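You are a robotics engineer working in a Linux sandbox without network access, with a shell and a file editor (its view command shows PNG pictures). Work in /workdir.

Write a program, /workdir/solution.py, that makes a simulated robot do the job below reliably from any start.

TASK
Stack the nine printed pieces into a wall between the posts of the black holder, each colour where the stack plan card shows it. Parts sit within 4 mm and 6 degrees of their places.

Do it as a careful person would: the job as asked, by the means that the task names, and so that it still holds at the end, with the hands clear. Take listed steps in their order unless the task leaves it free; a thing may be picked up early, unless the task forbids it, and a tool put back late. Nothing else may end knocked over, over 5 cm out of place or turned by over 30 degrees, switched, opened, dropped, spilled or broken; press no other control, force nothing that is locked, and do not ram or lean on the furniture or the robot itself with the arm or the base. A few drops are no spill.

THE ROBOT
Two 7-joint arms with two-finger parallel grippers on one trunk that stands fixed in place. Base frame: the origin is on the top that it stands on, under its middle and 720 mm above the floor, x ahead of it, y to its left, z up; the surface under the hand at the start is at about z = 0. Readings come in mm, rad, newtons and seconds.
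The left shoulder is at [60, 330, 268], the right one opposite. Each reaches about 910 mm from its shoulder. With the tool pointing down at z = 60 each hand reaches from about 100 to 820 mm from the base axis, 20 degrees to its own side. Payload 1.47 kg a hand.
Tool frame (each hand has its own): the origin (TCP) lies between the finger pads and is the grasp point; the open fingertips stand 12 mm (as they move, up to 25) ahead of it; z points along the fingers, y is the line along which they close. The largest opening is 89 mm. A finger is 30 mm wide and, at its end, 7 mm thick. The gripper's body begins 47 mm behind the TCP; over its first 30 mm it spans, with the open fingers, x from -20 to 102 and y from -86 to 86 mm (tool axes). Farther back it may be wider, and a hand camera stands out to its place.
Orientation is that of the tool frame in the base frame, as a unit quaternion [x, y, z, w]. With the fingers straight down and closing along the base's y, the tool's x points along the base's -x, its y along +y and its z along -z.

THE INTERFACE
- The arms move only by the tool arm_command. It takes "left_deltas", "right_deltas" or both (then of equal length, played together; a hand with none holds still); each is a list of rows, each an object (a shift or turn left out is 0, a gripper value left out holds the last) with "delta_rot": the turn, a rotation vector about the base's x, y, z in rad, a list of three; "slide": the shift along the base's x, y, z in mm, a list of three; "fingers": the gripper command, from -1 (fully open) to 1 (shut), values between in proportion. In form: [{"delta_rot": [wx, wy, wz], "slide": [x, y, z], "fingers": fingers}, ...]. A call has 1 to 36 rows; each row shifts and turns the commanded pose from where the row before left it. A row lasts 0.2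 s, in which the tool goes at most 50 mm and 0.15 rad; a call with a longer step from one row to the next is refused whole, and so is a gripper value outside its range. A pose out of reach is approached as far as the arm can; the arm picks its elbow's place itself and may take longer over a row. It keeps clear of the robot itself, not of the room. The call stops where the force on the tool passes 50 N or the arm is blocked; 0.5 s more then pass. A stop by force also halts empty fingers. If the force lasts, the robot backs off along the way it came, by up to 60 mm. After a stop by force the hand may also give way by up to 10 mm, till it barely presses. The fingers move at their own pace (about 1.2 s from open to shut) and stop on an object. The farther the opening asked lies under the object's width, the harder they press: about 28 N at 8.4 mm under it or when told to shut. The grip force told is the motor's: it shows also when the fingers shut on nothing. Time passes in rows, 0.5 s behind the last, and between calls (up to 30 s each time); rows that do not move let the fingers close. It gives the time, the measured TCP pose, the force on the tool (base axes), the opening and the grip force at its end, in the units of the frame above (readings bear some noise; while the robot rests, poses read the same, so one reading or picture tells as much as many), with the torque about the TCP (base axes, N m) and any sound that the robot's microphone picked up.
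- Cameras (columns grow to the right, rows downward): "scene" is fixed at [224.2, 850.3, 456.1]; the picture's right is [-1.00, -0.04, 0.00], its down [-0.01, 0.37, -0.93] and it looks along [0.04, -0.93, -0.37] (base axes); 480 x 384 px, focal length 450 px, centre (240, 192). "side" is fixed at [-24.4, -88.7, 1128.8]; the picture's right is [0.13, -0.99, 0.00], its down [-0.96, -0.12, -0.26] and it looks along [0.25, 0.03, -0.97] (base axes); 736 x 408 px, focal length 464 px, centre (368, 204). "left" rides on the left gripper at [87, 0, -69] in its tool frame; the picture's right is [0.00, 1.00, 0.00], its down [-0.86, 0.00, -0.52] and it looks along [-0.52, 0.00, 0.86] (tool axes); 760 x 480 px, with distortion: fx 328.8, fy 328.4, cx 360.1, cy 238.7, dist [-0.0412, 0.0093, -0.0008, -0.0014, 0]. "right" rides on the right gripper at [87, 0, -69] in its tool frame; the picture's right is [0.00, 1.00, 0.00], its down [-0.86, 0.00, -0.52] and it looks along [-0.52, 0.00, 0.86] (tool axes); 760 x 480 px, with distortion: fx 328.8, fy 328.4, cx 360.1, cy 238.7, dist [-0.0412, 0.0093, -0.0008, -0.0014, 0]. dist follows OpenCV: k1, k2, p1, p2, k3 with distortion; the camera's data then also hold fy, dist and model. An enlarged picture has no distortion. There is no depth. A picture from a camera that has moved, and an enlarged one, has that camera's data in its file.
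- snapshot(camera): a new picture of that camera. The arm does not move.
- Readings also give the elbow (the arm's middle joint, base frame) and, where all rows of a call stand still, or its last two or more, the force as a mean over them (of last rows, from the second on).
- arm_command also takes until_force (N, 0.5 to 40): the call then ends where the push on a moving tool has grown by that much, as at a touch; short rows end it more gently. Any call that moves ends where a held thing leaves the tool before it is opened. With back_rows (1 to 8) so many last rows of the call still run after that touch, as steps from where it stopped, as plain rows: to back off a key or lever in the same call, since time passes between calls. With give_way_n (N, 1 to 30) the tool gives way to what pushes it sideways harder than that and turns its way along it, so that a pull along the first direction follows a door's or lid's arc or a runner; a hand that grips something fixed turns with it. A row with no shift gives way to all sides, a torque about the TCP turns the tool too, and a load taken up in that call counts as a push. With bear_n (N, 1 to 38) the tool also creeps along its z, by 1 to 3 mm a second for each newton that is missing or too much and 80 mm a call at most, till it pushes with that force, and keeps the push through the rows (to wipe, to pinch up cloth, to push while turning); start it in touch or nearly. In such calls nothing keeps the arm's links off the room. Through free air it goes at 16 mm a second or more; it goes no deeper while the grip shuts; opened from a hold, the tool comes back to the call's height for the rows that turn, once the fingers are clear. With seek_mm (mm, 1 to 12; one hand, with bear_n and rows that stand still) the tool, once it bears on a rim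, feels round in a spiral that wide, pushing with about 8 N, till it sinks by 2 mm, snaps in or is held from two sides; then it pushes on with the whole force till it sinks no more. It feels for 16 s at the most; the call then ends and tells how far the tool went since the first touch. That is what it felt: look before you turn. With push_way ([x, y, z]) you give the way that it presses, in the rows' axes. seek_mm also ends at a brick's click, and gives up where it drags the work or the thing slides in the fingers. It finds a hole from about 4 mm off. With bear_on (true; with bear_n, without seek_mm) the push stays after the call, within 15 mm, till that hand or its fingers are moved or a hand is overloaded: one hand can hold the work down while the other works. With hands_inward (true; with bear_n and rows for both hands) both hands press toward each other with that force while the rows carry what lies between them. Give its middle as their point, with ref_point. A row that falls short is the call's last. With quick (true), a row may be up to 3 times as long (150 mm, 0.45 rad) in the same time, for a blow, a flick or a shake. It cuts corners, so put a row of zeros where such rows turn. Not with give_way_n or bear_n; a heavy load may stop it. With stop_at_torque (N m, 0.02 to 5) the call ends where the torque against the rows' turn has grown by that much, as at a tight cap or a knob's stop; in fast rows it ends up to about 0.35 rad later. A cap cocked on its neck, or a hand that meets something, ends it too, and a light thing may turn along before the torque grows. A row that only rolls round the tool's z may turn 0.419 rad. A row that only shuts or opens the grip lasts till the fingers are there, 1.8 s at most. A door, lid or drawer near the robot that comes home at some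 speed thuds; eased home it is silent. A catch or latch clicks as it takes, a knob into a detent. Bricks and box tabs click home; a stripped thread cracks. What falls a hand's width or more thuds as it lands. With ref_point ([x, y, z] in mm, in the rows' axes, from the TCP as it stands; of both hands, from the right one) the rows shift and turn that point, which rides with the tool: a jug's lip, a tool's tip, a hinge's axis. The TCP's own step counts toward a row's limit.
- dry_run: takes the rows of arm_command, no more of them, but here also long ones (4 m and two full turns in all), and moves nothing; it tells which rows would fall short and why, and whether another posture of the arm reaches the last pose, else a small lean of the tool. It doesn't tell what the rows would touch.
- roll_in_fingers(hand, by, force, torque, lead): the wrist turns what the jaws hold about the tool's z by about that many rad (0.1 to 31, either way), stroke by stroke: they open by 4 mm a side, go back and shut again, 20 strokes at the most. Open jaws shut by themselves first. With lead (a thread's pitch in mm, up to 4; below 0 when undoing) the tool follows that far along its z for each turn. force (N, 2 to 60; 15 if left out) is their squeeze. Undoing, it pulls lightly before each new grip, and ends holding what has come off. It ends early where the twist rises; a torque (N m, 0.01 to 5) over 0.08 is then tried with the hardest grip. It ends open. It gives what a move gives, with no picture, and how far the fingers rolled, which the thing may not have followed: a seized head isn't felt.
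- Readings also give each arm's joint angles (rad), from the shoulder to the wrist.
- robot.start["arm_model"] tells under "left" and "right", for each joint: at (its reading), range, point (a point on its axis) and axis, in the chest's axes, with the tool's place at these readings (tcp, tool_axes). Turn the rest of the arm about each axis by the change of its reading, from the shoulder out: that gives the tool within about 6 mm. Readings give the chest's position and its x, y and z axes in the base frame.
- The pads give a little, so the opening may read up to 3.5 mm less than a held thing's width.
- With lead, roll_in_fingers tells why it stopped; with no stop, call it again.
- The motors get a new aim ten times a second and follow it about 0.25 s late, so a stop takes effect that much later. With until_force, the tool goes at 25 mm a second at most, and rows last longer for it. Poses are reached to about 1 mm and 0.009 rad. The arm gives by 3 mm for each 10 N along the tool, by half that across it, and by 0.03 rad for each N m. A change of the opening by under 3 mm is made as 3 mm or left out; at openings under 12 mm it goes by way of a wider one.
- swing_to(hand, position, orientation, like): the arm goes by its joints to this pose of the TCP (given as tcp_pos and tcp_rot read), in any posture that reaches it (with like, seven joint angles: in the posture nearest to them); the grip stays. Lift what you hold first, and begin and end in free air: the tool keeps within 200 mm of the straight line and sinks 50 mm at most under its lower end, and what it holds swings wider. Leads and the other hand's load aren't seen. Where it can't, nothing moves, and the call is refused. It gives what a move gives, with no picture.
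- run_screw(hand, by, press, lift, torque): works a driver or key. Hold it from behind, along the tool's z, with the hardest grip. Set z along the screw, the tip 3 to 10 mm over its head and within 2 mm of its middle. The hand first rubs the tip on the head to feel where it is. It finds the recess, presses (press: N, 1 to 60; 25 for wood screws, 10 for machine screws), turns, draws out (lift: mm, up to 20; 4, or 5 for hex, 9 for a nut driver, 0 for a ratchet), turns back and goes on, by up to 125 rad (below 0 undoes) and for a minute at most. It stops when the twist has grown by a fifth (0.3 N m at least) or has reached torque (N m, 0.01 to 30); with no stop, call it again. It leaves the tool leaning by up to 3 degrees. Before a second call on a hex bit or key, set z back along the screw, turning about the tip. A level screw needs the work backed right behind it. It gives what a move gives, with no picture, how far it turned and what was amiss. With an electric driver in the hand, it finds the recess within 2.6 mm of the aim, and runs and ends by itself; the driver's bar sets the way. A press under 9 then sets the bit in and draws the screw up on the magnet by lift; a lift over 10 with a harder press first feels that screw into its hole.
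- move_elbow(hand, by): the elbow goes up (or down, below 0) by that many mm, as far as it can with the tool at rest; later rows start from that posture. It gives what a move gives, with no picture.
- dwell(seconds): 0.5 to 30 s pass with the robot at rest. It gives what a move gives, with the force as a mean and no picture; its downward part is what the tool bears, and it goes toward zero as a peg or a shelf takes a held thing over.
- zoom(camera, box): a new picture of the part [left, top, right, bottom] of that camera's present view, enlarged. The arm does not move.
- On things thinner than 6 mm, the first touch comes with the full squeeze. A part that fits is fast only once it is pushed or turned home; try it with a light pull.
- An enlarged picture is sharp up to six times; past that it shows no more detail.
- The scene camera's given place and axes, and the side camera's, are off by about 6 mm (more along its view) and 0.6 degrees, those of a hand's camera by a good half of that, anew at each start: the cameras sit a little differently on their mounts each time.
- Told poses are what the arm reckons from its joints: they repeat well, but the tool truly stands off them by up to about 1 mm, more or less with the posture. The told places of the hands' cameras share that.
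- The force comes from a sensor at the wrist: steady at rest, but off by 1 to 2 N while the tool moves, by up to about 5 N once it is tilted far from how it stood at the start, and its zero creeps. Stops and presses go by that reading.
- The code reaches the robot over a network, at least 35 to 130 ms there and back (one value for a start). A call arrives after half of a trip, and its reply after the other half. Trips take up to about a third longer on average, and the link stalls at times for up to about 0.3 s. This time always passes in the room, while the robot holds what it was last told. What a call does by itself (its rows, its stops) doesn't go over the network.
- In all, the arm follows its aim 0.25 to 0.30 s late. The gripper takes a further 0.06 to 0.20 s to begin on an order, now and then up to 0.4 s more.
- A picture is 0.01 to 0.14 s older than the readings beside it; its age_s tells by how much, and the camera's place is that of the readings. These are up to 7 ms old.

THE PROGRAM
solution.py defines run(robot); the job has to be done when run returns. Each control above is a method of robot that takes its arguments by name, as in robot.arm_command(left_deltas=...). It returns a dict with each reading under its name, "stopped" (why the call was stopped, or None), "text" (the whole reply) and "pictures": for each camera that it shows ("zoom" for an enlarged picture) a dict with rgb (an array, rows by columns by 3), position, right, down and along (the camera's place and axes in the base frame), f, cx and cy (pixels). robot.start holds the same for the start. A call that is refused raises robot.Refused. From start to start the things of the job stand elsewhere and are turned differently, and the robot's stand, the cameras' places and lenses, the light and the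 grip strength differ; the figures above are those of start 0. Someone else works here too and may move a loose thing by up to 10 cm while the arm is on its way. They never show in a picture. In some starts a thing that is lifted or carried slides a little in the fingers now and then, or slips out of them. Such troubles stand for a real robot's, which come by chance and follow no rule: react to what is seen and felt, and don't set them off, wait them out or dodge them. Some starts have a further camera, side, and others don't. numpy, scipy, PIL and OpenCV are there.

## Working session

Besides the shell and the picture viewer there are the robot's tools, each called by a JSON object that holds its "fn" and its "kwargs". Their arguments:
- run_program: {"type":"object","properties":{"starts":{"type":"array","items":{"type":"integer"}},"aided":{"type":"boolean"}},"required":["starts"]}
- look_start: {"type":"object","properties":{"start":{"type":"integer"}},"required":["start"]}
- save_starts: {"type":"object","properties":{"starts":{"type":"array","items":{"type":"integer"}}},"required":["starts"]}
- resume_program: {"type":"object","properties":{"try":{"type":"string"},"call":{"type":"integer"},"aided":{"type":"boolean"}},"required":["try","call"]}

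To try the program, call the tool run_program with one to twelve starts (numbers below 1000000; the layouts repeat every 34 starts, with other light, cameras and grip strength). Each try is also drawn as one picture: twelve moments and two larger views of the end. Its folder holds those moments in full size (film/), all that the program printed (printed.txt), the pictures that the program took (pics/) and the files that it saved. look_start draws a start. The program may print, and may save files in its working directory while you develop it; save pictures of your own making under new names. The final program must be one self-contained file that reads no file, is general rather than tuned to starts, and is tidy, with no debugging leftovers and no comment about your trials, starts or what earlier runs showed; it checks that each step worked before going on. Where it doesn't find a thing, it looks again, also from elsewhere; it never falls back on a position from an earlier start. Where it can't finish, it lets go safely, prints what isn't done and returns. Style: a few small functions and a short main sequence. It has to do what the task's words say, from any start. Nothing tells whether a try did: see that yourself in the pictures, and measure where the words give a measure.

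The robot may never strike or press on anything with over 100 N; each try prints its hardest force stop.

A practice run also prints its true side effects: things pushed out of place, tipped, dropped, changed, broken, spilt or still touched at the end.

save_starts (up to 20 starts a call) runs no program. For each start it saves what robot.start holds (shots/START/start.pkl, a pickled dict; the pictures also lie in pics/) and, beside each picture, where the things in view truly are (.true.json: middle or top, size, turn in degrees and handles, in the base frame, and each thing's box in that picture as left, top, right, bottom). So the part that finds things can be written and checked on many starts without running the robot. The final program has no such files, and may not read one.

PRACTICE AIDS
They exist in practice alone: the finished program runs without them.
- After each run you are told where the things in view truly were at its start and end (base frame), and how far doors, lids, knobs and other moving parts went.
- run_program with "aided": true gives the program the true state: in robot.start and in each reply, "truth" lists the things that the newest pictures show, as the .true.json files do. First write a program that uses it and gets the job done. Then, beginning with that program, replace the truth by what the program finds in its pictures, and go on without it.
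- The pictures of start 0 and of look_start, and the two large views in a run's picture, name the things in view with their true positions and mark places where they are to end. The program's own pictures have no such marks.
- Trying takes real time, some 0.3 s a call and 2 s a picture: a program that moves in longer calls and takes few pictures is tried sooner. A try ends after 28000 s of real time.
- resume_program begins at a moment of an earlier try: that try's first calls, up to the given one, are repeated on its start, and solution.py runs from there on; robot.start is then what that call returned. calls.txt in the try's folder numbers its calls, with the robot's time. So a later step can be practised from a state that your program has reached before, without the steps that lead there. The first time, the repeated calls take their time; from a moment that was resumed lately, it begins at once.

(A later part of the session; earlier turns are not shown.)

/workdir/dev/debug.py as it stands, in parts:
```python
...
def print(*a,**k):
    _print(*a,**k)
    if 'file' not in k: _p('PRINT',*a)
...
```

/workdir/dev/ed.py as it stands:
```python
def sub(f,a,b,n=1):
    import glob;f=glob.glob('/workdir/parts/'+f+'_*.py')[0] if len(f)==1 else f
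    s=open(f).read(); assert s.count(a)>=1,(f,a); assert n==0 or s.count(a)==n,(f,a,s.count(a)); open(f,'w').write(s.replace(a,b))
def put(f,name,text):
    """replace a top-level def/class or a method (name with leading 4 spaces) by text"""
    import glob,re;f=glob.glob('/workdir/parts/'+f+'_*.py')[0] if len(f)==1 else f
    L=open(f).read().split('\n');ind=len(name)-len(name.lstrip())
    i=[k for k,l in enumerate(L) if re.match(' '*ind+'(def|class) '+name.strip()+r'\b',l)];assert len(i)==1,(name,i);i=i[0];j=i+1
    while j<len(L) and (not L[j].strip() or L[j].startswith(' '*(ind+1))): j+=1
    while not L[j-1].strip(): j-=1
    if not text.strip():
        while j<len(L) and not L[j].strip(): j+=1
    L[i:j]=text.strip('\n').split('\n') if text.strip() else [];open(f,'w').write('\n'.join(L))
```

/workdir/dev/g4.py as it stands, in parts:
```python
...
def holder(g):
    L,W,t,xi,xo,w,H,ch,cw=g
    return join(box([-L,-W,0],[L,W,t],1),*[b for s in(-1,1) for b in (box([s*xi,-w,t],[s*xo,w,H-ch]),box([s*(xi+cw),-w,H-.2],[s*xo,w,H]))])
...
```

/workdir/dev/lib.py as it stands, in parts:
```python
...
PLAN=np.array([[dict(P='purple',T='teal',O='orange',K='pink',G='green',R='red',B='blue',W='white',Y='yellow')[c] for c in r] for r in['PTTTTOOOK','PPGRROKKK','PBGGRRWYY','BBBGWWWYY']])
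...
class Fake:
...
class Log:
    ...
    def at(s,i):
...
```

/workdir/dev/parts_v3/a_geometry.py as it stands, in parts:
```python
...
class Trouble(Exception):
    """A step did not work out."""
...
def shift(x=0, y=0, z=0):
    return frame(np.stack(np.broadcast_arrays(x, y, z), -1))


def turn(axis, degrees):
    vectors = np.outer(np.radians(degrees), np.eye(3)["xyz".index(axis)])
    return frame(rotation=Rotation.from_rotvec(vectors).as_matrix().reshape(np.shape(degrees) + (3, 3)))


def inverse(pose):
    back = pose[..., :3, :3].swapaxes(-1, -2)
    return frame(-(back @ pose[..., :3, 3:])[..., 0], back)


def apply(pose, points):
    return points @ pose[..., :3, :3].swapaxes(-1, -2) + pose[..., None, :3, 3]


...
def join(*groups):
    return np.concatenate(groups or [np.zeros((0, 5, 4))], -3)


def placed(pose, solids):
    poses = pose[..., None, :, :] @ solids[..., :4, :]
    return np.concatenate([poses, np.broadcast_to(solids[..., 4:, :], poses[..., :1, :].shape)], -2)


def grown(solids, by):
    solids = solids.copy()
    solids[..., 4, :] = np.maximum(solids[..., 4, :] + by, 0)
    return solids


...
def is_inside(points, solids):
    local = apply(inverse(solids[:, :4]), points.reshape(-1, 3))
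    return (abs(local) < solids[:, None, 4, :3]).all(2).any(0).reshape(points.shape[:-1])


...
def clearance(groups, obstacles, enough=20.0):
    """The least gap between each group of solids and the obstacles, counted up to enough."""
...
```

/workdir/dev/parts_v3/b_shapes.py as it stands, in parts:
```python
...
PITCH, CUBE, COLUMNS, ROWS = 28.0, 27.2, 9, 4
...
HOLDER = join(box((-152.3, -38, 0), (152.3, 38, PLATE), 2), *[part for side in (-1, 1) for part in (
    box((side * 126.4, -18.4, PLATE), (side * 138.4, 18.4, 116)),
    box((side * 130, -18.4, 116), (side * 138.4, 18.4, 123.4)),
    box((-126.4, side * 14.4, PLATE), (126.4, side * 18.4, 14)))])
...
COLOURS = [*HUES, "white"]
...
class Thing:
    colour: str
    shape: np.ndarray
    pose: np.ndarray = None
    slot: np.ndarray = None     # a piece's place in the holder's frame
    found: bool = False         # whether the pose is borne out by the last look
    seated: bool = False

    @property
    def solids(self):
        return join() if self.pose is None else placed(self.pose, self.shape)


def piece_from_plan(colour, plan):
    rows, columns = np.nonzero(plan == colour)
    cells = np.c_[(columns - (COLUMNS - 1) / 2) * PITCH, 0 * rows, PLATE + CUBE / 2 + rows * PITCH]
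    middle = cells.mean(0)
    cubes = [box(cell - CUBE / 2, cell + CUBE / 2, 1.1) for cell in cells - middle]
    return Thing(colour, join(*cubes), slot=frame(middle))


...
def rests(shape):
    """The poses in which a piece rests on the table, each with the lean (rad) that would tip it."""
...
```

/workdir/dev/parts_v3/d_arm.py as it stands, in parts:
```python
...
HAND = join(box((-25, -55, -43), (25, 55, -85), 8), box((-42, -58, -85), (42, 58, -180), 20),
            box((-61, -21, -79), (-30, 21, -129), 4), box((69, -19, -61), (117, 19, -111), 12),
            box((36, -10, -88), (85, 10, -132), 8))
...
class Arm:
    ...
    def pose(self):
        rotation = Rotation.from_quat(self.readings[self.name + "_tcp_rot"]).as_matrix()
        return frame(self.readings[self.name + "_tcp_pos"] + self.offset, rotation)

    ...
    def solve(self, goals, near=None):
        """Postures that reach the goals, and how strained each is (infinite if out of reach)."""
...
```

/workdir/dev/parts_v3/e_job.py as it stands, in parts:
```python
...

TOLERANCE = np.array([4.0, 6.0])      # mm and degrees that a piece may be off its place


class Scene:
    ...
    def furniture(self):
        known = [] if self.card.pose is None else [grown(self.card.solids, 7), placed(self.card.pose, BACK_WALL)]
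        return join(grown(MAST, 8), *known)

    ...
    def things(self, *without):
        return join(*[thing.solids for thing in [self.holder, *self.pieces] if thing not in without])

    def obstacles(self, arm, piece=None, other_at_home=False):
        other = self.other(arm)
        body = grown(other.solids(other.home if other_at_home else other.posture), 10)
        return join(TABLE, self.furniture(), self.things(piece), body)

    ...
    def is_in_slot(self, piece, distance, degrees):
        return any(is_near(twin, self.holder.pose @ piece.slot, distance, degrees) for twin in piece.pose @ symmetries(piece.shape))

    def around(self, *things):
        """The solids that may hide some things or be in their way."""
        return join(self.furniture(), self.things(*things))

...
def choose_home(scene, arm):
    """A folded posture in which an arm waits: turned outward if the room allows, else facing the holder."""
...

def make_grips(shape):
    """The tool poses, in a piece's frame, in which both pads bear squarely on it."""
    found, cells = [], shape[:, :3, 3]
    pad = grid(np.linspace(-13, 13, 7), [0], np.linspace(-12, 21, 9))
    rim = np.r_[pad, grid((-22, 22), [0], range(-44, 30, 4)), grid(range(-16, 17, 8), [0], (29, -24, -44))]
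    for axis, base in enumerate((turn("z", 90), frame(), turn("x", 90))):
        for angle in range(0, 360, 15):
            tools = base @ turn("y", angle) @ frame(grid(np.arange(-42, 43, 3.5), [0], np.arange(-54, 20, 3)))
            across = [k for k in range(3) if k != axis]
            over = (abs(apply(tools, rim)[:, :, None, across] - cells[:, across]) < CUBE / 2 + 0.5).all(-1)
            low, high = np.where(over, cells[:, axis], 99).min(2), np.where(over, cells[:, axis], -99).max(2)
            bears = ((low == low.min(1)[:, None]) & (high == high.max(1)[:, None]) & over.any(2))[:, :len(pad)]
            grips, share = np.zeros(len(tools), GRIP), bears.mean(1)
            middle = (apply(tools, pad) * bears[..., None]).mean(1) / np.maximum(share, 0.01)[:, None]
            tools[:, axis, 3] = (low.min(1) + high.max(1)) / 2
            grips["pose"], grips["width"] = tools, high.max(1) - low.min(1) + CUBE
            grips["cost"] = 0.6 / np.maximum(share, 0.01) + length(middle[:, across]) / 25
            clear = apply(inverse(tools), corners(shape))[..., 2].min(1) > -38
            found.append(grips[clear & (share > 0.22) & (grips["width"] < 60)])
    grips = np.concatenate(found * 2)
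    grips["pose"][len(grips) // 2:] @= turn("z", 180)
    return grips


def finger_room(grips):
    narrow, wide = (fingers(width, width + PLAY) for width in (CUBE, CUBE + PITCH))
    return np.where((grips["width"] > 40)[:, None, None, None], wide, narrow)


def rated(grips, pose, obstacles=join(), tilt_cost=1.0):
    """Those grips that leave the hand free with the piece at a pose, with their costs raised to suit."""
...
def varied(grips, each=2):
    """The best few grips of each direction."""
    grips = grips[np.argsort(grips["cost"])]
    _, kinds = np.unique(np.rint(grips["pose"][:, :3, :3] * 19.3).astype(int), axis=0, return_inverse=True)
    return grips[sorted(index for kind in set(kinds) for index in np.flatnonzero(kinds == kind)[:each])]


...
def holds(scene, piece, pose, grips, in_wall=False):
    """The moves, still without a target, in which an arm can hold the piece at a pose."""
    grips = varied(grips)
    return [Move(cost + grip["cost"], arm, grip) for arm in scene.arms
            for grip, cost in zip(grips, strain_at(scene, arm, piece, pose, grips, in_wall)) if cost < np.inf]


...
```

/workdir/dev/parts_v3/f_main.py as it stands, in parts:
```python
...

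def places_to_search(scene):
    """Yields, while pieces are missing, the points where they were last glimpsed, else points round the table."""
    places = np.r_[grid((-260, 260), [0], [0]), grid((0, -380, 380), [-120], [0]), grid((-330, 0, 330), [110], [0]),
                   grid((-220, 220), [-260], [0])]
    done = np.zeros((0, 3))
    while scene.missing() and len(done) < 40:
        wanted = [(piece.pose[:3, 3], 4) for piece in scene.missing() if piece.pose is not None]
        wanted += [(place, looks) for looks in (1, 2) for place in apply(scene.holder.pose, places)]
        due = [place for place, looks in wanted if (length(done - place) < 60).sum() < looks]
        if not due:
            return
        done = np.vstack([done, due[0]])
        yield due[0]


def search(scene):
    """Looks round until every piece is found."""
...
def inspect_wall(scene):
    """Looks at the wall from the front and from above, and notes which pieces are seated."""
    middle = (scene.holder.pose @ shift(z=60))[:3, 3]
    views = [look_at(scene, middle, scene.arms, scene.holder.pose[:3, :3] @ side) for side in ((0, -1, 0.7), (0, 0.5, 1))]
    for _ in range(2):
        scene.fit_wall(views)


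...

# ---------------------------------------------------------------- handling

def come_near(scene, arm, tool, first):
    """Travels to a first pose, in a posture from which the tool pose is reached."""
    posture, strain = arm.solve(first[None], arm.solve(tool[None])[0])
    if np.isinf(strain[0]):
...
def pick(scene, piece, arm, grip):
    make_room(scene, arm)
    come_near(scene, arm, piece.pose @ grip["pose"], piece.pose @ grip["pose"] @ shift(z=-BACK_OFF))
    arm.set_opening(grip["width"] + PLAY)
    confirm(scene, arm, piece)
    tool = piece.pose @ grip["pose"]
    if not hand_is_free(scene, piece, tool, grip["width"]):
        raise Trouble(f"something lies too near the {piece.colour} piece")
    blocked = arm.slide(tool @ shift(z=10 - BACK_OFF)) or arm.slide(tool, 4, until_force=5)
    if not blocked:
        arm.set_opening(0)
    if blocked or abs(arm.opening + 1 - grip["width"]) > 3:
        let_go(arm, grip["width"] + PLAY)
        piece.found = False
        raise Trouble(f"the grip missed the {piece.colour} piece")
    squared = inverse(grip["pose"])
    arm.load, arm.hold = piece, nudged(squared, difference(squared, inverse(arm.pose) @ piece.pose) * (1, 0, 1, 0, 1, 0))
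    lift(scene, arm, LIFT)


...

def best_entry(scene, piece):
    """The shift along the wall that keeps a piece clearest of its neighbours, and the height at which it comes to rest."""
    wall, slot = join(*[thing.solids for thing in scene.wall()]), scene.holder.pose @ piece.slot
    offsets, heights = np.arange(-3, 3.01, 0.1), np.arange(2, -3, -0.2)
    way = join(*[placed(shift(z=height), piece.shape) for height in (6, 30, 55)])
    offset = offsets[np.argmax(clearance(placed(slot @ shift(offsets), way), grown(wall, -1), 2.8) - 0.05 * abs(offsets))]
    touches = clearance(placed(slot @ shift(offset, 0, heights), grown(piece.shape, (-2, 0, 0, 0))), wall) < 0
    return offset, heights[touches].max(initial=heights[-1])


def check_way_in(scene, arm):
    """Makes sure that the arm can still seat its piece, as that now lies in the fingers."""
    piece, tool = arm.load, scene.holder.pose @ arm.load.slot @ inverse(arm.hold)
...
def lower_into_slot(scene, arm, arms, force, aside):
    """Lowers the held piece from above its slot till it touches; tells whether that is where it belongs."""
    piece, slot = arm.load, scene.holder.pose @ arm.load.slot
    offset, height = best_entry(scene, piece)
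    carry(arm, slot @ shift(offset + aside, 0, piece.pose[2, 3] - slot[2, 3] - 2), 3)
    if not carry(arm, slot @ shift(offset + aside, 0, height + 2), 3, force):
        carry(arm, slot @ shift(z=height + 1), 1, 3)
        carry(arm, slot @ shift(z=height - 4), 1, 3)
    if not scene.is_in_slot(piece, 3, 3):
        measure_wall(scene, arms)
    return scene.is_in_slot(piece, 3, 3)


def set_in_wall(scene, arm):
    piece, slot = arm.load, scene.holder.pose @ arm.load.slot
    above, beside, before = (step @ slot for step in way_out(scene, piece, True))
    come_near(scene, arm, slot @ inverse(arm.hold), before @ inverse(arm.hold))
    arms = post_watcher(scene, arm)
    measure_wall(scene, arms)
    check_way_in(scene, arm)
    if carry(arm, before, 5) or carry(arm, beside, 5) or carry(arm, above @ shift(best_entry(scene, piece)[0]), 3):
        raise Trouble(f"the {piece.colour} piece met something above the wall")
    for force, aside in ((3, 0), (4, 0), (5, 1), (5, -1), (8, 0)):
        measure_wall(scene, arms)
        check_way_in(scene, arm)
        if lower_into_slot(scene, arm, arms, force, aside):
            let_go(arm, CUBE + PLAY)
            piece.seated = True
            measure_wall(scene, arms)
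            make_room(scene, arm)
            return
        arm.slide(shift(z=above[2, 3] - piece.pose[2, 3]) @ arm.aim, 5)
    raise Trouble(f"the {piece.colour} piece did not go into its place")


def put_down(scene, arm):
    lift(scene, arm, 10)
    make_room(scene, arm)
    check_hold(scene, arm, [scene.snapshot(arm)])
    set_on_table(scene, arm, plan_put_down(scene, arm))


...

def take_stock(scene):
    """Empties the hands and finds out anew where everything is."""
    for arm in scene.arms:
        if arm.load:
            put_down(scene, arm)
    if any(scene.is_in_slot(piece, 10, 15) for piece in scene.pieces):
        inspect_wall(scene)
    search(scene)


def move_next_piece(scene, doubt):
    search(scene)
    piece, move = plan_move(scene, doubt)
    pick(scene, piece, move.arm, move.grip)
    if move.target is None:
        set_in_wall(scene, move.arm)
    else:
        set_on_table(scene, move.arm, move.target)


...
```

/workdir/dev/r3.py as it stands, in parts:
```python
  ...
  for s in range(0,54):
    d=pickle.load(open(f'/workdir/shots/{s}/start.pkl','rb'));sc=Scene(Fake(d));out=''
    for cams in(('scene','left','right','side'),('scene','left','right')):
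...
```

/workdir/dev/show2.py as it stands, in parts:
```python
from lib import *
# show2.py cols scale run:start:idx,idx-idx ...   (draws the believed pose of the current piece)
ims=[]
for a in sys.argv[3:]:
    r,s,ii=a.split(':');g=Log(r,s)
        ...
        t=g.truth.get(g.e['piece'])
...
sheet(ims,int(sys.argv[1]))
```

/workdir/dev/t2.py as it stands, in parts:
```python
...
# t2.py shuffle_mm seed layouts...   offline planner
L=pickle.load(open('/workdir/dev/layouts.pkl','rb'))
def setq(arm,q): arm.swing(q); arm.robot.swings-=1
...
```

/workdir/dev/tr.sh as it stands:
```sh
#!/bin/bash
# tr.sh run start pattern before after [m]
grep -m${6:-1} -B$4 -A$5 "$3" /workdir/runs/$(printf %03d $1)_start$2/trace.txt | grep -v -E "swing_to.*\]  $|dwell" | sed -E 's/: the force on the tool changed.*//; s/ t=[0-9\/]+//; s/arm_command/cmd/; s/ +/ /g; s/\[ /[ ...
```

```bash
cd /workdir/dev && grep -E "PLAN|PRINT|FAULT" ../runs/015_start2073/trace.txt | cut -c1-170 | sed -n 12,40p; ./tr.sh 15 2073 "grip missed" 16 0 4; cat lib.py
```

```text
PRINT Trying again: a piece slipped out of the fingers
PLAN orange right cost 11.2 at [190.04 -91.21  23.97] tilt 45 w 27 -> wall 0
PLAN red left cost 14.9 at [  86.42 -189.35   13.65] tilt 15 w 55 -> [411.89 269.64  13.78] 15
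PLAN red left cost 14.3 at [412.42 269.15  13.77] tilt 60 w 55 -> [351.9  249.61  27.72] 30
PLAN red left cost 3.2 at [352.31 248.34  27.7 ] tilt 0 w 27 -> wall 0
FAULT blocked red
PLAN pink right cost 15.1 at [ 334.72 -422.48   13.6 ] tilt 30 w 55 -> [ 352.24 -430.39   48.64] 60
PLAN pink right cost 12.3 at [ 352.86 -430.54   48.64] tilt 15 w 27 -> [ 372.24 -430.38   27.7 ] 48
PLAN pink right cost 3.9 at [ 371.89 -430.78   27.7 ] tilt 27 w 27 -> wall 0
PLAN white right cost 18.3 at [ 302.85 -286.67   13.6 ] tilt 30 w 27 -> [ 312.2  -350.41   34.61] 60
PLAN white right cost 7.0 at [ 311.99 -351.04   34.61] tilt 45 w 27 -> wall 45
FAULT wall white [231.86 -77.88 138.01]
PRINT Trying again: a piece slipped out of the fingers
PLAN white right cost 12.9 at [236.2    1.57  83.4 ] tilt 27 w 27 -> [ 372.19 -330.38   27.71] 18
PLAN white right cost 3.8 at [ 372.1  -330.64   27.7 ] tilt 27 w 27 -> wall 0
PLAN green left cost 15.4 at [205.04 354.23  13.61] tilt 15 w 55 -> [331.91 229.6   13.7 ] 15
PLAN green left cost 20.2 at [332.02 230.59  13.69] tilt 60 w 55 -> [391.91 229.63  27.75] 30
PLAN green right cost 8.0 at [393.   230.02  27.75] tilt 60 w 27 -> wall 30
FAULT wall green [231.83 -16.91 172.85]
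PRINT Trying again: a piece slipped out of the fingers
PLAN green right cost 27.8 at [158.41  63.47  13.6 ] tilt 15 w 55 -> [ 432.2  -350.35   13.73] 15
PRINT Trying again: the grip missed the green piece
PLAN green right cost 28.6 at [155.92  63.99  13.61] tilt 15 w 55 -> [ 332.19 -330.4    13.63] 15
PRINT Trying again: the grip missed the green piece
PLAN green right cost 29.7 at [155.23  64.41  13.61] tilt 15 w 55 -> [ 332.18 -310.4    13.63] 15
PRINT Trying again: the grip missed the green piece
PLAN green right cost 25.3 at [159.65  65.53  13.61] tilt 15 w 27 -> [ 392.23 -410.37   13.68] 15
PRINT Trying again: the green piece is not where it was expected
PLAN green right cost 30.0 at [158.8   65.02  13.61] tilt 15 w 55 -> [ 372.22 -390.38   13.67] 15
 #559 right cmd w=88.4 F=[-0.2 0.2 0.2]  slide [-14.08 4.71 -16.04] err [0.08 -0.41 0.24 0.06 0.09 0.07]
 #560 right cmd w=88.4 F=[-0.3 0.4 -0.1]  slide [-14.38 4.11 -16.7 ] err [-0.62 0.29 0. -0.04 -0.18 -0.03]
 #561 right cmd w=88.4 F=[-0.1 0.1 -0.4]  slide [-14.12 2.41 -16.35] err [4.42 -1.11 4.65 -0. 1.34 3.61]
 #562 right cmd w=71.5 F=[-0.1 0.4 0. ] 
 #563 pic 122 snapshot pick/confirm
 #564 right cmd w=71.5 F=[-0.3 0. 0. ]  slide [-5.98 0.3 -15.2 ] err [2.78 0.2 2.6 -0.1 0.87 1.8 ]
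 #565 right cmd w=71.5 F=[-0.2 0.1 -0.2]  slide [1.51 -15.12 -60.56] err [1.59 0.22 0.66 -0.26 0.47 0.85]
 #566 right cmd w=57.2 F=[-0.3 0. 1.1] 
 #567 right cmd w=71.2 F=[-0.2 0. -0.3] 
 #568 right cmd w=71.2 F=[-0.1 0. -0.4]  slide [-6. 16.79 66.26] err [1.6 -2.59 -11.46 -0.13 0.08 0.84]
PRINT Trying again: the grip missed the green piece
--
 #586 right swing_to TROUBLE swing_to was refused: it found no way there; nothing moved 
 #587 right cmd w=71.2 F=[-0.3 -0.4 0.1]  slide [-12.75 90.89 -83.21] err [0.35 0.01 -0.29 -0.18 0.12 0.11]
 #588 right cmd w=71.2 F=[-0.1 -0.4 -0.3]  slide [-54.08 75.42 -97.89] err [-0.02 0.08 -0.51 0.04 -0.11 -0.32]
 #589 right cmd w=71.2 F=[-0.2 -0.4 -0.1]  slide [-83.07 41.63 -106.84] err [3.07 -2.23 4.44 0.34 -0.11 -0.64]
 #590 pic 126 snapshot pick/confirm
 #591 right cmd w=71.2 F=[-0.2 -0.3 -0.1]  slide [-1.35 0.75 -14.1 ] err [2.45 -1.05 2.8 0.28 0.26 -0.2 ]
 #592 right cmd w=71.2 F=[-0.2 -0.3 0. ]  slide [1.88 -13.86 -60.75] err [1.22 -1.34 0.75 0.28 0.26 -0.2 ]
 #593 right cmd w=57.2 F=[-0.1 -0.2 0.2] 
 #594 right cmd w=71.5 F=[-0.1 -0.3 -0.1] 
 #595 right cmd w=71.5 F=[-0.1 -0.4 -0.3]  slide [-6.17 17.74 66.26] err [1.27 -2.54 -7.86 -0.05 0.12 0.32]
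PRINT Trying again: the grip missed the green piece
--
 #611 right cmd w=88.9 F=[-0.3 -0.3 0.3]  slide [-26.47 6.61 -36.4 ] err [0.37 -0.01 0. 0.21 -0.13 -0.01]
 #612 right cmd w=88.9 F=[-0.4 -0.3 -0.1]  slide [-28.8 3.01 -35.46] err [0.1 0.09 -0.34 -0.13 -0.11 -0.11]
 #613 right cmd w=88.9 F=[-0.5 -0.1 -0.1]  slide [-29.94 -1.05 -34.04] err [7.94 0.05 8.24 0.06 1.4 2.22]
 #614 right cmd w=71.5 F=[-0.4 -0.6 0.3] 
 #615 pic 130 snapshot pick/confirm
 #616 right cmd w=71.5 F=[-0.4 -0.1 -0.1]  slide [-5.69 -1.59 -17.9 ] err [3.19 0.29 4.5 0.28 0.59 1.38]
 #617 right cmd w=71.5 F=[-0.5 -0.3 -0.1]  slide [1.21 -15.19 -62.45] err [3.39 0.29 1.75 0.13 0.59 0.32]
 #618 right cmd w=57.2 F=[-0.4 -0.4 0.2] 
 #619 right cmd w=70.7 F=[-0.5 -0.5 -0.1] 
 #620 right cmd w=70.7 F=[-0.4 -0.5 -0.3]  slide [-8.52 16.99 65.66] err [1.82 -2.19 -10.06 0.11 0.18 0.37]
PRINT Trying again: the grip missed the green piece
--
 #663 right cmd w=88.9 F=[-0.3 0.1 0. ]  slide [3.05 6.1 -17.58] err [-0.05 0.5 0.68 0.07 -0.21 -0.21]
 #664 right cmd w=88.9 F=[0. -0.4 0. ]  slide [2.76 5.02 -19.47] err [0.24 0.18 -0.23 0.15 0.18 -0.06]
 #665 right cmd w=88.9 F=[-0.2 -0.3 -0.2]  slide [2.42 4.56 -19.43] err [-0.92 -0.96 4.93 0.37 1.33 3.77]
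 #666 right cmd w=70.7 F=[-0.1 -0.5 -0.1] 
 #667 pic 138 snapshot pick/confirm
 #668 right cmd w=70.7 F=[-0.6 -0.3 -0.3]  slide [0.33 -0.97 -14.59] err [-0.33 -1.23 2.09 0.17 0.69 1.55]
 #669 right cmd w=70.7 F=[-0.5 -0.4 -0.1]  slide [4.75 -13.66 -60.05] err [0.05 -0.24 1.35 0.09 0.24 0.71]
 #670 right cmd w=57.2 F=[-0.5 -0.4 -0.1] 
 #671 right cmd w=70.7 F=[-0.5 -0.5 -0.3] 
 #672 right cmd w=70.7 F=[-0.3 -0.5 -0.3]  slide [-5.51 17.71 66.27] err [0.71 -3.21 -10.17 -0.16 0.28 0.69]
PRINT Trying again: the grip missed the green piece
import pickle,time,sys,json,glob,os
os.environ['OMP_NUM_THREADS']=os.environ['OPENBLAS_NUM_THREADS']='1'
_f=f'/tmp/sol_{os.getpid()}.py'
open(_f,'w').write(''.join(open(f).read() for f in sorted(glob.glob('/workdir/parts/[a-z]_*.py'))))
exec(compile(open(_f).read(),_f,'exec'))
np.set_printoptions(precision=1,suppress=True,linewidth=170)
PAL=np.array([[180,100,255],[0,0,255],[0,128,255],[0,255,255],[0,200,0],[160,160,0],[255,60,0],[160,0,120],[255,255,255],[0,0,0],[90,110,130]],'u1')
PLAN=np.array([[dict(P='purple',T='teal',O='orange',K='pink',G='green',R='red',B='blue',W='white',Y='yellow')[c] for c in r] for r in['PTTTTOOOK','PPGRROKKK','PBGGRRWYY','BBBGWWWYY']])
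def xyh(T): return np.r_[T[:2,3],np.degrees(np.arctan2(T[1,0],T[0,0]))]
def truth(s):
    th={}
    for f in glob.glob(f'/workdir/shots/{s}/pics/*.true.json'):
        for t in json.load(open(f))['things']: th[t['name'].split()[0]]=t
    return th
def true_pose(pc,t):
    cc=corners(pc.shape).reshape(-1,3)
    return shift(*t['centre'][:2],13.5)@turn('z',t['yaw'])@turn('x',-90)@frame(-(cc.min(0)+cc.max(0))/2)
class Fake:
    class Refused(Exception): pass
    def __init__(s,start): s.start=start; s.swings=0; s.t=0
    def arm_command(s,**k):
        (n,r),=k.items();return {'stopped':None,n[:-7]+'_gripper_width':44.4*(1-r[0]['fingers'])}
    def swing_to(s,hand,position,orientation,like):
        s.swings+=1
        return {'stopped':None,hand+'_tcp_pos':position,hand+'_tcp_rot':orientation,hand+'_joint angles':like}
_fw=find_way
def find_way(scene,arm,goal):
    try: return _fw(scene,arm,goal)
    except Trouble:
        piece=arm.load;carried=join(fingers(arm.opening, arm.opening), placed(arm.hold, grown(arm.load.shape, 3)) if arm.load else join())
        o=scene.other(arm)
        obs=dict(table=placed(shift(z=CUBE),TABLE),card=grown(scene.card.solids,7),wall=placed(scene.card.pose,BACK_WALL),mast=grown(MAST,8),things=scene.things(piece),other=grown(o.solids(o.posture),10),none=join())
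        for q in(arm.posture,goal): print('   ',arm.name,q,arm.tools(q[None])[0,:3,3],{n:int(c) for n,ob in obs.items() if (c:=arm.clearance(q[None],carried,ob)[0])<20})
        raise
def D(a,b):
    g=difference(a,b);return np.r_[g[:3],np.degrees(g[3:])]
class Log:
    def __init__(s,n,st='*'):
        s.dir=glob.glob(f'/workdir/runs/{int(n):03d}_start{st}')[0];s.L=pickle.load(open(s.dir+'/log.pkl','rb'))
        s.sc=Scene(Fake(pickle.load(open('/workdir/shots/0/start.pkl','rb'))));s.sc.pieces=building_order(PLAN);s.P={p.colour:p for p in s.sc.pieces}
    def at(s,i):
        e=s.L[i];sc=s.sc;sc.arms[0].readings.update(e['readings']);arm=s.arm=sc.arms[e['arm']=='right'];arm.mount=e['mount'];arm.woods=[e['wood']]*9;sc.arms[0].offset=e.get('offset',np.zeros(3))
        sc.card.pose,sc.holder.pose=e['card'],e['holder']
        for c,(T,se) in e['pieces'].items(): s.P[c].pose,s.P[c].seated=T,se
        s.piece=s.P.get(e['piece']);s.e=e
        if e['hold'] is not None: s.piece.pose=arm.pose@e['hold']
        for c,f in e.get('found',{}).items(): s.P[c].found=f
        for a in sc.arms: c,a.hold=e.get('loads',{}).get(a.name,(None,None));a.load=s.P.get(c)
        s.pic=dict(e['pic'],rgb=cv2.imdecode(e['pic']['rgb'],1));s.truth={t['name'].split()[0]:t for t in e['truth'] or []}
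        return sc.view(s.pic,arm)
def draw(v,things,k=2,gamma=.6,crop=None,others=join()):
    im=cv2.resize((255*np.clip(v.rgb[...,::-1]/255,0,1)**gamma).astype('u1'),None,fx=k,fy=k,interpolation=cv2.INTER_CUBIC)
    for t in things:
        if t.pose is None: continue
        pts,n,off,noise=edge_offsets(v,t,join(others,*[o.solids for o in things if o is not t]),1.5)
        for u,o,z in zip((v.project(pts)+.5)*k-.5,off,noise): cv2.circle(im,tuple(np.rint(u*8).astype(int).tolist()),10,((255,255,255) if t.colour!='white' else (255,0,0)) if abs(o)<2*z else (0,0,0) if o!=o else (0,0,255),-1,cv2.LINE_AA,3)
    return im if crop is None else im[int(crop[1]*k):int(crop[3]*k),int(crop[0]*k):int(crop[2]*k)]
def sheet(ims,cols,f='/workdir/dev/m.png'):
    h=max(i.shape[0] for i in ims);w=max(i.shape[1] for i in ims);ims=[np.pad(i,((0,h-i.shape[0]),(0,w-i.shape[1]),(0,0))) for i in ims]
    while len(ims)%cols: ims.append(0*ims[0])
    cv2.imwrite(f,np.vstack([np.hstack(ims[i:i+cols]) for i in range(0,len(ims),cols)]))
def centre(p):
    cc=corners(p.shape).reshape(-1,3);return apply(p.pose,(cc.min(0)+cc.max(0))[None]/2)[0]
```

```bash
cd /workdir/dev && cat > s1.py <<'E'
import glob,re,collections
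C=collections.defaultdict(list)
for f in sorted(glob.glob('/workdir/runs/01[345]_*/trace.txt')):
    L=open(f).read().split('\n');st=0
    for i,l in enumerate(L):
        if l.startswith('PLAN'): c=l.split()[1];w=int(re.search(r' w (\d+)',l)[1]);st=1
        elif 'pick/confirm' in l and st==1: st=2;k=0
        elif st==2 and 'arm_command' in l:
            k+=1
            if k==3:
                m=re.search(r'w=([\d.]+)',l)
                if m: C[w,c].append(float(m[1]))
                st=0
for k in sorted(C): print(k,sorted(collections.Counter(round(x*2)/2 for x in C[k]).items()))
E
python s1.py; python show2.py 2 1 15:2073:122-122 15:2073:126-126 15:2073:130-130 15:2073:138-138; grep -E "PLAN|PRINT|FAULT" ../runs/015_start2073/trace.txt | cut -c1-170 | sed -n 41,50p
```

```text
(27, 'blue') [(27.0, 21), (27.5, 32)]
(27, 'green') [(27.0, 31), (27.5, 40)]
(27, 'orange') [(27.0, 42), (27.5, 35), (28.0, 1)]
(27, 'pink') [(27.0, 56), (27.5, 48)]
(27, 'purple') [(27.0, 15), (27.5, 26), (28.0, 1)]
(27, 'red') [(27.0, 23), (27.5, 27)]
(27, 'teal') [(27.0, 49), (27.5, 63), (28.0, 2)]
(27, 'white') [(27.0, 26), (27.5, 51), (29.0, 1)]
(27, 'yellow') [(27.0, 23), (27.5, 14)]
(55, 'blue') [(55.0, 11), (55.5, 8)]
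(55, 'green') [(55.0, 10), (55.5, 4), (56.0, 1), (57.0, 4)]
(55, 'orange') [(55.0, 4), (55.5, 5)]
(55, 'pink') [(55.0, 11), (55.5, 12), (56.0, 1)]
(55, 'purple') [(55.0, 25), (55.5, 11)]
(55, 'red') [(55.0, 29), (55.5, 17)]
(55, 'white') [(55.0, 4), (55.5, 1)]
(55, 'yellow') [(55.0, 22), (55.5, 12), (56.0, 2)]
2073 122 pick/confirm green [159.0, 66.0, 18.0] -74.0 174 [0.0, 36.0] believed [158.4  63.5  13.6]
2073 126 pick/confirm green [159.0, 65.0, 18.0] -74.0 174 [0.0, 36.0] believed [155.9  64.   13.6]
2073 130 pick/confirm green [158.0, 65.0, 18.0] -74.0 174 [-1.0, 37.0] believed [155.2  64.4  13.6]
2073 138 pick/confirm green [159.0, 65.0, 18.0] -74.0 174 [-1.0, 37.0] believed [158.8  65.   13.6]
PRINT Trying again: the grip missed the green piece
PLAN green left cost 22.9 at [159.    65.02  13.62] tilt 15 w 27 -> [371.91 229.62  13.74] 15
PLAN green left cost 19.4 at [372.07 228.98  13.73] tilt 60 w 55 -> [291.9  249.58  27.66] 30
PLAN green right cost 7.2 at [292.97 249.67  27.65] tilt 60 w 27 -> wall 30
PLAN yellow left cost 13.5 at [100.27 149.43  13.63] tilt 30 w 55 -> [431.9  249.65  27.8 ] 60
PLAN yellow left cost 2.6 at [432.93 249.58  27.79] tilt 0 w 27 -> wall 0
PLAN purple right cost 16.4 at [ 193.75 -345.68   13.61] tilt 30 w 55 -> [ 412.2  -350.36   41.71] 60
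PLAN purple right cost 3.5 at [ 412.2  -350.5    41.71] tilt 0 w 27 -> wall 0
PLAN blue left cost 20.2 at [149.44 243.94  13.68] tilt 45 w 55 -> [251.88 289.56  41.62] 45
PLAN blue left cost 6.1 at [252.08 289.65  41.62] tilt 45 w 27 -> wall 45
```

View /workdir/dev/m.png

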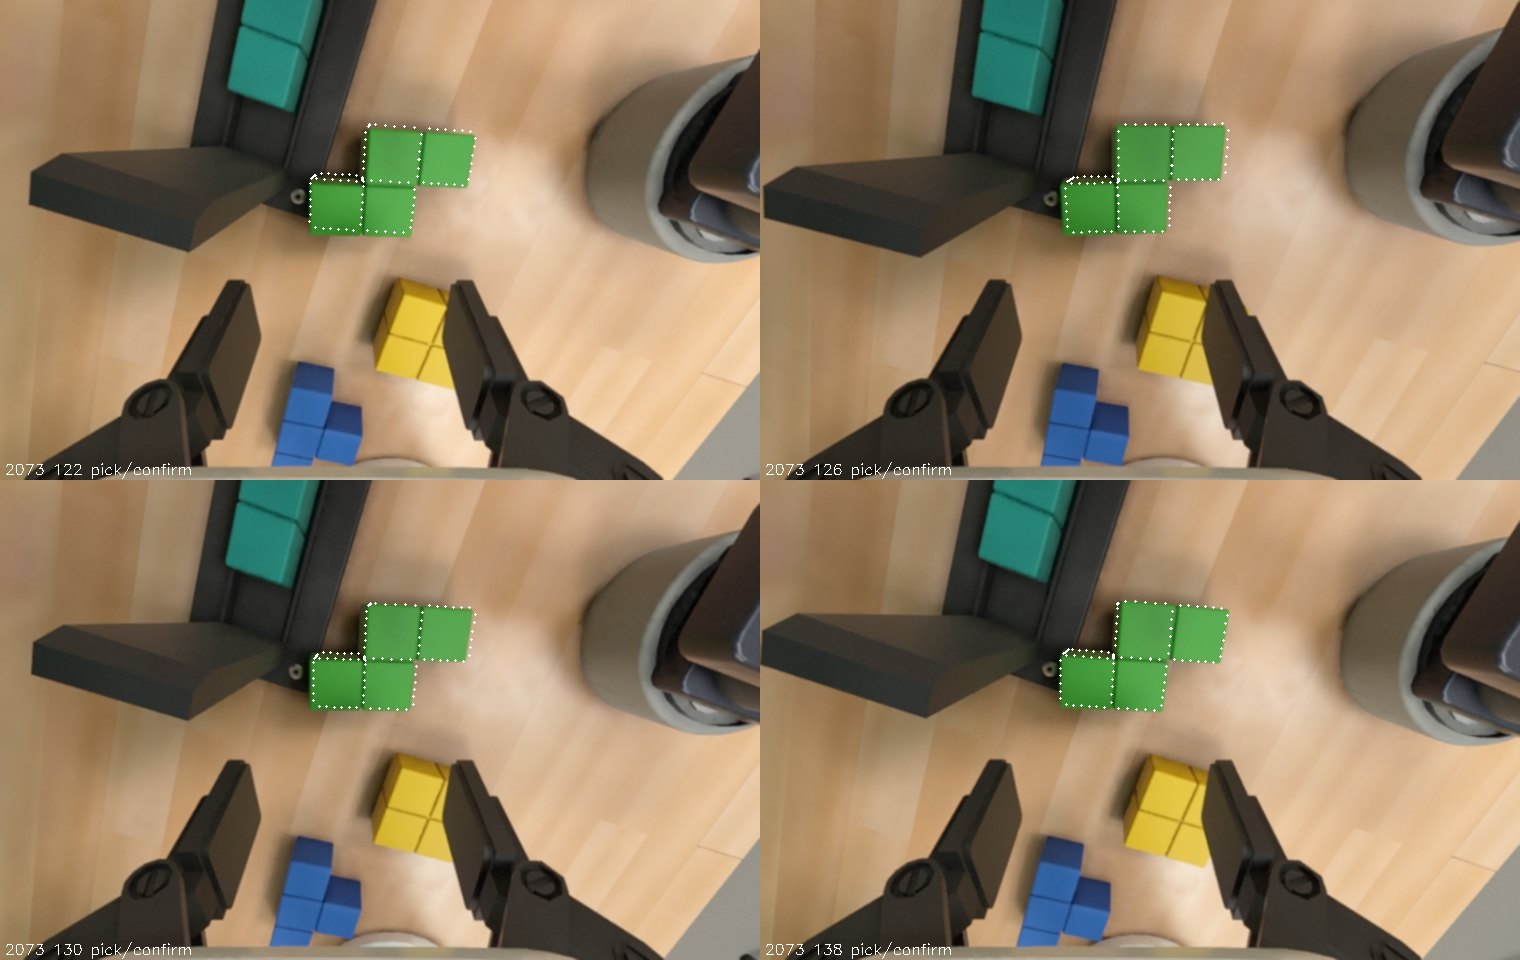

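```bash
cd /workdir/dev && cat > e1.py <<'E'
from ed import *
sub('f','abs(arm.opening + 1 - grip["width"]) > 3','abs(arm.opening - grip["width"]) > 4.5')
sub('a','''    found: bool = False ''','''    ease: float = 0.0           # how far along the wall it is set off that place, to let the next piece in
    found: bool = False ''') if 0 else None
sub('b','''    found: bool = False ''','''    ease: float = 0.0           # how far along the wall it is set off that place, to let the next piece in
    found: bool = False ''')
put('f','building_order','''
def flanks(piece, solids):
    """Whether a piece in its slot has any of the solids next to it on its left, and on its right."""
    beside = apply(piece.slot @ shift((-0.7 * PITCH, 0.7 * PITCH)), piece.shape[:, :3, 3])
    return is_inside(beside, solids).any(1)


def building_order(plan):
    """The pieces, each after all that lie below it; a gap is filled as soon as it has been made."""
    waiting, order, wall = [piece_from_plan(colour, plan) for colour in COLOURS], [], [HOLDER]
    while waiting:
        done = np.isin(plan, [piece.colour for piece in order])
        ready = [piece for piece in waiting if (done | (plan == piece.colour))[:-1][plan[1:] == piece.colour].all()]
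        if not ready:
            raise Trouble("the plan cannot be stacked from above")
        tight = [piece for piece in ready if flanks(piece, join(*wall)).all()]
        piece = min(tight or ready, key=lambda piece: abs(piece.slot[0, 3]))
        if tight:
            order[-1].ease = flanks(piece, wall[-1]) @ (-EASE, EASE)
        waiting.remove(piece)
        order.append(piece)
        wall.append(placed(piece.slot, piece.shape))
    return order
''')
sub('e','''may be off its place
''','''may be off its place
EASE = 1.2                            # how much wider than on the plan a gap is left for the next piece
''')
put('f','best_entry','''
def best_entry(scene, piece):
    """The shift along the wall that keeps a piece clearest of its neighbours, the gap to them that it then has,
    and the height at which it comes to rest."""
    wall, slot = join(*[thing.solids for thing in scene.wall()]), scene.holder.pose @ piece.slot
    offsets, heights = np.arange(-4, 4.01, 0.1), np.arange(2, -3, -0.2)
    way = join(*[placed(shift(z=height), piece.shape) for height in (6, 30, 55)])
    gaps = clearance(placed(slot @ shift(offsets), way), grown(wall, -1), 2.8) - 1
    offset = offsets[np.argmax(gaps - 0.05 * abs(offsets - piece.ease))]
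    touches = clearance(placed(slot @ shift(offset, 0, heights), grown(piece.shape, (-2, 0, 0, 0))), wall) < 0
    return Entry(offset, gaps.max(), heights[touches].max(initial=heights[-1]))
''')
sub('f','''# ---------------------------------------------------------------- handling
''','''# ---------------------------------------------------------------- handling

Entry = namedtuple("Entry", "offset gap height")

''')
sub('f','offset, height = best_entry(scene, piece)','offset, _, height = best_entry(scene, piece)')
sub('f','shift(best_entry(scene, piece)[0])','shift(best_entry(scene, piece).offset)')
sub('f','slot @ shift(z=height + 1)','slot @ shift(piece.ease, 0, height + 1)')
sub('f','slot @ shift(z=height - 4)','slot @ shift(piece.ease, 0, height - 4)')
E
python e1.py; cat > t.py <<'E'
from lib import *
print([(p.colour,p.ease) for p in building_order(PLAN)])
E
python t.py; grep -h "entry" ../runs/014_start25/trace.txt | head -30; grep -h -E "INSPECT" ../runs/014_start2[5-7]/trace.txt
```

```text
[('teal', np.float64(1.2)), ('purple', 0.0), ('orange', np.float64(-1.2)), ('pink', 0.0), ('red', np.float64(1.2)), ('green', np.float64(1.2)), ('blue', 0.0), ('white', np.float64(-1.2)), ('yellow', 0.0)]
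      entry [0. 0.]
      entry [0. 0.]
      entry [0.5 0. ]
      entry [0.4 0. ]
      entry [-0.8 -0.6]
      entry [-0.6 -0.4]
      entry [ 0.2 -0.2]
      entry [ 0.3 -0.2]
      entry [ 0.7 -0.8]
      entry [ 0.7 -1. ]
      entry [-1.6 -0.6]
      entry [-1.5 -0.6]
      entry [-0.2 -1.4]
      entry [-0.3 -1.4]
      entry [-0.2 -0.2]
      entry [-0.2 -0.2]
      entry [-0.1 -1.2]
      entry [-0.1 -1.4]
      INSPECT teal [-0.72  0.16  0.23 -0.07 -0.35  0.17]
      INSPECT orange [ 0.31  0.45  0.09 -0.33 -0.12 -0.51]
      INSPECT red [-0.36  0.21 -0.69  0.31  0.05 -0.15]
      INSPECT pink [ 0.18  0.18 -0.66  0.31  0.1  -0.16]
      INSPECT white [-0.2  -0.28 -1.57  0.18 -0.04 -0.02]
      INSPECT green [-0.34  0.08 -1.23  0.25  0.66 -0.49]
      INSPECT yellow [ 0.37  0.04 -1.14  0.08 -0.45 -0.06]
      INSPECT purple [-0.2   0.62 -0.51  0.24  0.13 -0.41]
      INSPECT blue [ 0.15 -0.16 -0.67  0.1   0.59 -0.05]
      INSPECT teal [-0.16  0.21  0.32 -0.4  -0.34  0.12]
      INSPECT orange [ 0.76  0.65  0.39 -0.19 -0.61 -0.82]
      INSPECT red [ 0.41  0.5  -0.51  0.08  0.02 -0.4 ]
      INSPECT pink [ 0.11  0.38  0.07  0.22  0.3  -0.17]
      INSPECT white [ 0.35  0.14 -1.55  0.29  0.17 -0.17]
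      INSPECT green [ 0.21  0.22 -1.25  0.44  0.19 -0.  ]
      INSPECT yellow [ 0.65 -0.25 -1.18  0.18 -0.24 -0.13]
      INSPECT purple [-0.05  0.35  0.26  0.03  0.35  0.44]
      INSPECT blue [ 0.72  0.2  -0.51  0.77 -0.08  0.12]
      INSPECT teal [0.07 0.03 0.38 0.04 0.08 0.33]
      INSPECT orange [ 0.75  0.44 -0.04  0.22 -0.3   0.03]
      INSPECT red [ 0.84  0.44 -0.38  0.57  0.12  0.2 ]
      INSPECT pink [ 0.29  0.04  0.28 -0.13  0.05  0.  ]
      INSPECT white [-0.07 -0.12 -1.14  0.22  0.29 -0.31]
      INSPECT green [-0.41  0.87  0.18  0.47  1.15  0.38]
      INSPECT yellow [ 0.37 -0.12 -1.06  0.19 -0.19 -0.45]
      INSPECT purple [-0.17  0.67 -0.08  0.04  0.23 -0.73]
      INSPECT blue [ 0.19  0.39 -0.3   0.25  0.56  0.04]
```

```bash
cd /workdir/dev && cat > e1.py <<'E'
from ed import *
put('f','take_stock','''
def take_stock(scene):
    """Empties the hands and looks the wall over. A piece that leaves the next one no room is to be set anew."""
    for arm in scene.arms:
        if arm.load:
            put_down(scene, arm)
    if any(scene.is_in_slot(piece, 10, 15) for piece in scene.pieces):
        inspect_wall(scene)
    for last, piece in zip(scene.pieces, scene.pieces[1:]):
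        if last is scene.wall()[-1]:
            last.seated = best_entry(scene, piece).gap > 0.4
''')
sub('f','''    search(scene)
    piece, move = plan_move''','''    piece, move = plan_move''')
sub('f','''                take_stock(scene)
                if all(piece.seated for piece in scene.pieces):
                    return
''','''                take_stock(scene)
            search(scene)
            if all(piece.seated for piece in scene.pieces):
                return
''')
E
python e1.py; cat > t23.py <<'E'
from lib import *
g=Log(15,2053);g.at(len(g.L)-1);sc=g.sc;p=g.P['purple'];print(inverse(sc.holder.pose)@p.pose);print(apply(inverse(sc.holder.pose)@p.pose,p.shape[:,:3,3]))
for a in sc.arms: a.home=choose_home(sc,a)
G=make_grips(p.shape);picks=rated(G,p.pose,sc.around(p));V=varied(picks);print(len(G),len(picks),len(V),len(rated(G,p.pose)))
R=rated(G,p.pose);hands=join(*[placed(p.pose @ R["pose"], solids) for solids in (HAND, finger_room(R))])
for nm,ob in dict(furn=sc.furniture(),holder=sc.holder.solids,things=sc.things(p,sc.holder),all=sc.around(p)).items():
    c=clearance(hands,ob);print(nm,(c>2.5).sum(),c.max())
for arm in sc.arms:
  if not len(V): break
  T=p.pose@V['pose'];q,s=arm.solve(T);ob=sc.obstacles(arm,p,True)[1:]
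  print(arm.name,np.isfinite(s).sum())
  for k in np.flatnonzero(s<np.inf):
    goals=np.array([T[k],T[k]@shift(z=-70),shift(z=100)@T[k]@shift(z=-70),shift(z=50)@T[k]]);r,st=arm.solve(goals,q[k]);room=finger_room(V[k:k+1])[0]
    print('  ',T[k,:3,2]*10,T[k,:3,0]*10,q[k],st,arm.clearance(r,room,ob),arm.clearance(r,room,join()))
E
python t23.py; python show2.py 2 1 15:2053:178-179
```

```text
[[ -0.    0.    1.  -37.2]
 [ -0.    1.   -0.  -56.7]
 [ -1.   -0.   -0.   34.7]
 [  0.    0.    0.    1. ]]
[[-65.2 -56.4  41.7]
 [-37.2 -56.7  41.7]
 [-37.2 -56.7  13.7]
 [ -9.2 -57.   41.7]]
19368 0 0 4014
furn 4014 20.0
holder 2378 20.0
things 174 7.620292664045406
all 0 1.670356913654261
2053 178 ock/inspect_wall/look_at purple [363.0, 257.0, 28.0] -135.0 90 [0.0, 55.0] believed [362.4 255.4  27.6]
2053 179 ock/inspect_wall/look_at purple [363.0, 257.0, 28.0] -135.0 90 [0.0, 55.0] believed [362.4 255.4  27.6]
```

View /workdir/dev/m.png

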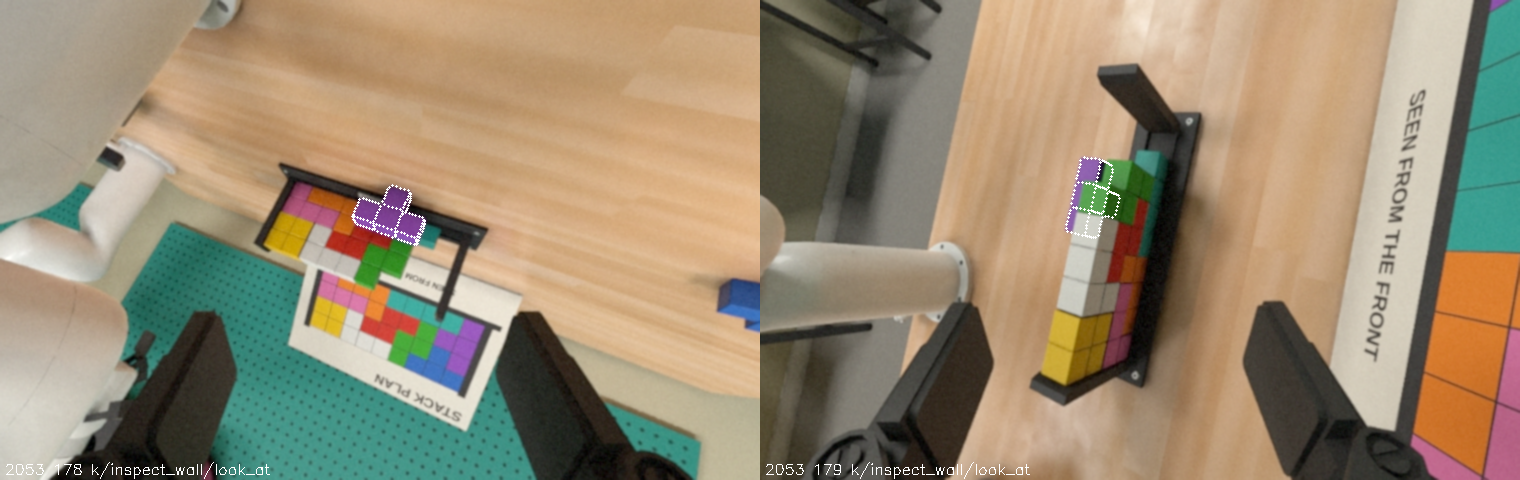

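```bash
cd /workdir/dev && cat > t24.py <<'E'
from lib import *
import inspect
L=pickle.load(open('/workdir/dev/layouts.pkl','rb'));rng=np.random.default_rng(int(sys.argv[1]))
src=inspect.getsource(make_grips).replace('< 60','< 90').replace('def make_grips','def mg2');exec(src)
GG={p.colour:mg2(p.shape) for p in building_order(PLAN)}
def lean(G,ax,a):
    H=np.concatenate([G,G]);H['pose']=np.concatenate([G['pose']@turn(ax,a),G['pose']@turn(ax,-a)]);return H
res=[]
for it in range(90):
    s=rng.choice([0,1,2,3,4,7,10,5,6])
    rb=Fake(pickle.load(open(f'/workdir/shots/{s}/start.pkl','rb')));sc=Scene(rb);sc.card.pose,sc.holder.pose=L[s]
    sc.pieces=building_order(PLAN);k=rng.integers(9);p=sc.pieces[k]
    for o in sc.pieces[:k]: o.pose=sc.holder.pose@o.slot;o.seated=True
    for a in sc.arms: a.home=choose_home(sc,a)
    R=rests(p.shape)
    while 1:
        r=R[rng.integers(2) if rng.random()<.7 else rng.integers(len(R))][0]
        p.pose=sc.holder.pose@shift(p.slot[0,3]+rng.normal(0,40),rng.uniform(-120,60))@turn('z',rng.uniform(0,360))@r
        if clearance(p.solids[None],sc.around(p))[0]>0: break
    G=GG[p.colour];G=G[rng.random(len(G))<.5];N=G[G['width']<60]
    ok=lambda g:len(holds(sc,p,p.pose,rated(g,p.pose,sc.around(p))))>0 if len(g) else False
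    if ok(N): res.append((1,1,1,1,1));continue
    res.append((0,ok(G[G['width']>60]),ok(lean(N,'x',15)),ok(lean(N,'z',15)),ok(lean(N,'z',30))))
    print(s,p.colour,(inverse(sc.holder.pose)@p.pose)[:3,3],np.array(res[-1],int),flush=True)
res=np.array(res,float);print(res.mean(0)*100,res.max(1).mean())
E
(python t24.py 1 > /tmp/a1.txt 2>&1 &  python t24.py 2 > /tmp/a2.txt 2>&1; wait); cat /tmp/a1.txt /tmp/a2.txt
```

```text
[100. 100. 100. 100. 100.] 1.0
[100. 100. 100. 100. 100.] 1.0
```

```bash
cd /workdir/dev && sed -i "s/rng.uniform(-120,60))@turn('z',rng.uniform(0,360))/rng.uniform(-85,-50))@turn('z',rng.normal(0,15)+90*rng.integers(4))/; s/rng.random()<.7/rng.random()<.4/" t24.py && (python t24.py 1 > /tmp/a1.txt 2>&1 &  python t24.py 2 > /tmp/a2.txt 2>&1; wait); cat /tmp/a1.txt /tmp/a2.txt
```

```text
4 yellow [  8.8 -74.   13.6] [0 0 1 0 0]
2 white [ 21.1 -55.6  27.6] [0 1 0 1 0]
4 green [-123.2  -79.9   13.6] [0 0 1 0 1]
[96.7 97.8 98.9 97.8 97.8] 1.0
6 white [  2.7 -68.5  13.6] [0 1 1 0 1]
0 white [  7.3 -80.6  13.6] [0 1 1 1 1]
[ 97.8 100.  100.   98.9 100. ] 1.0
```

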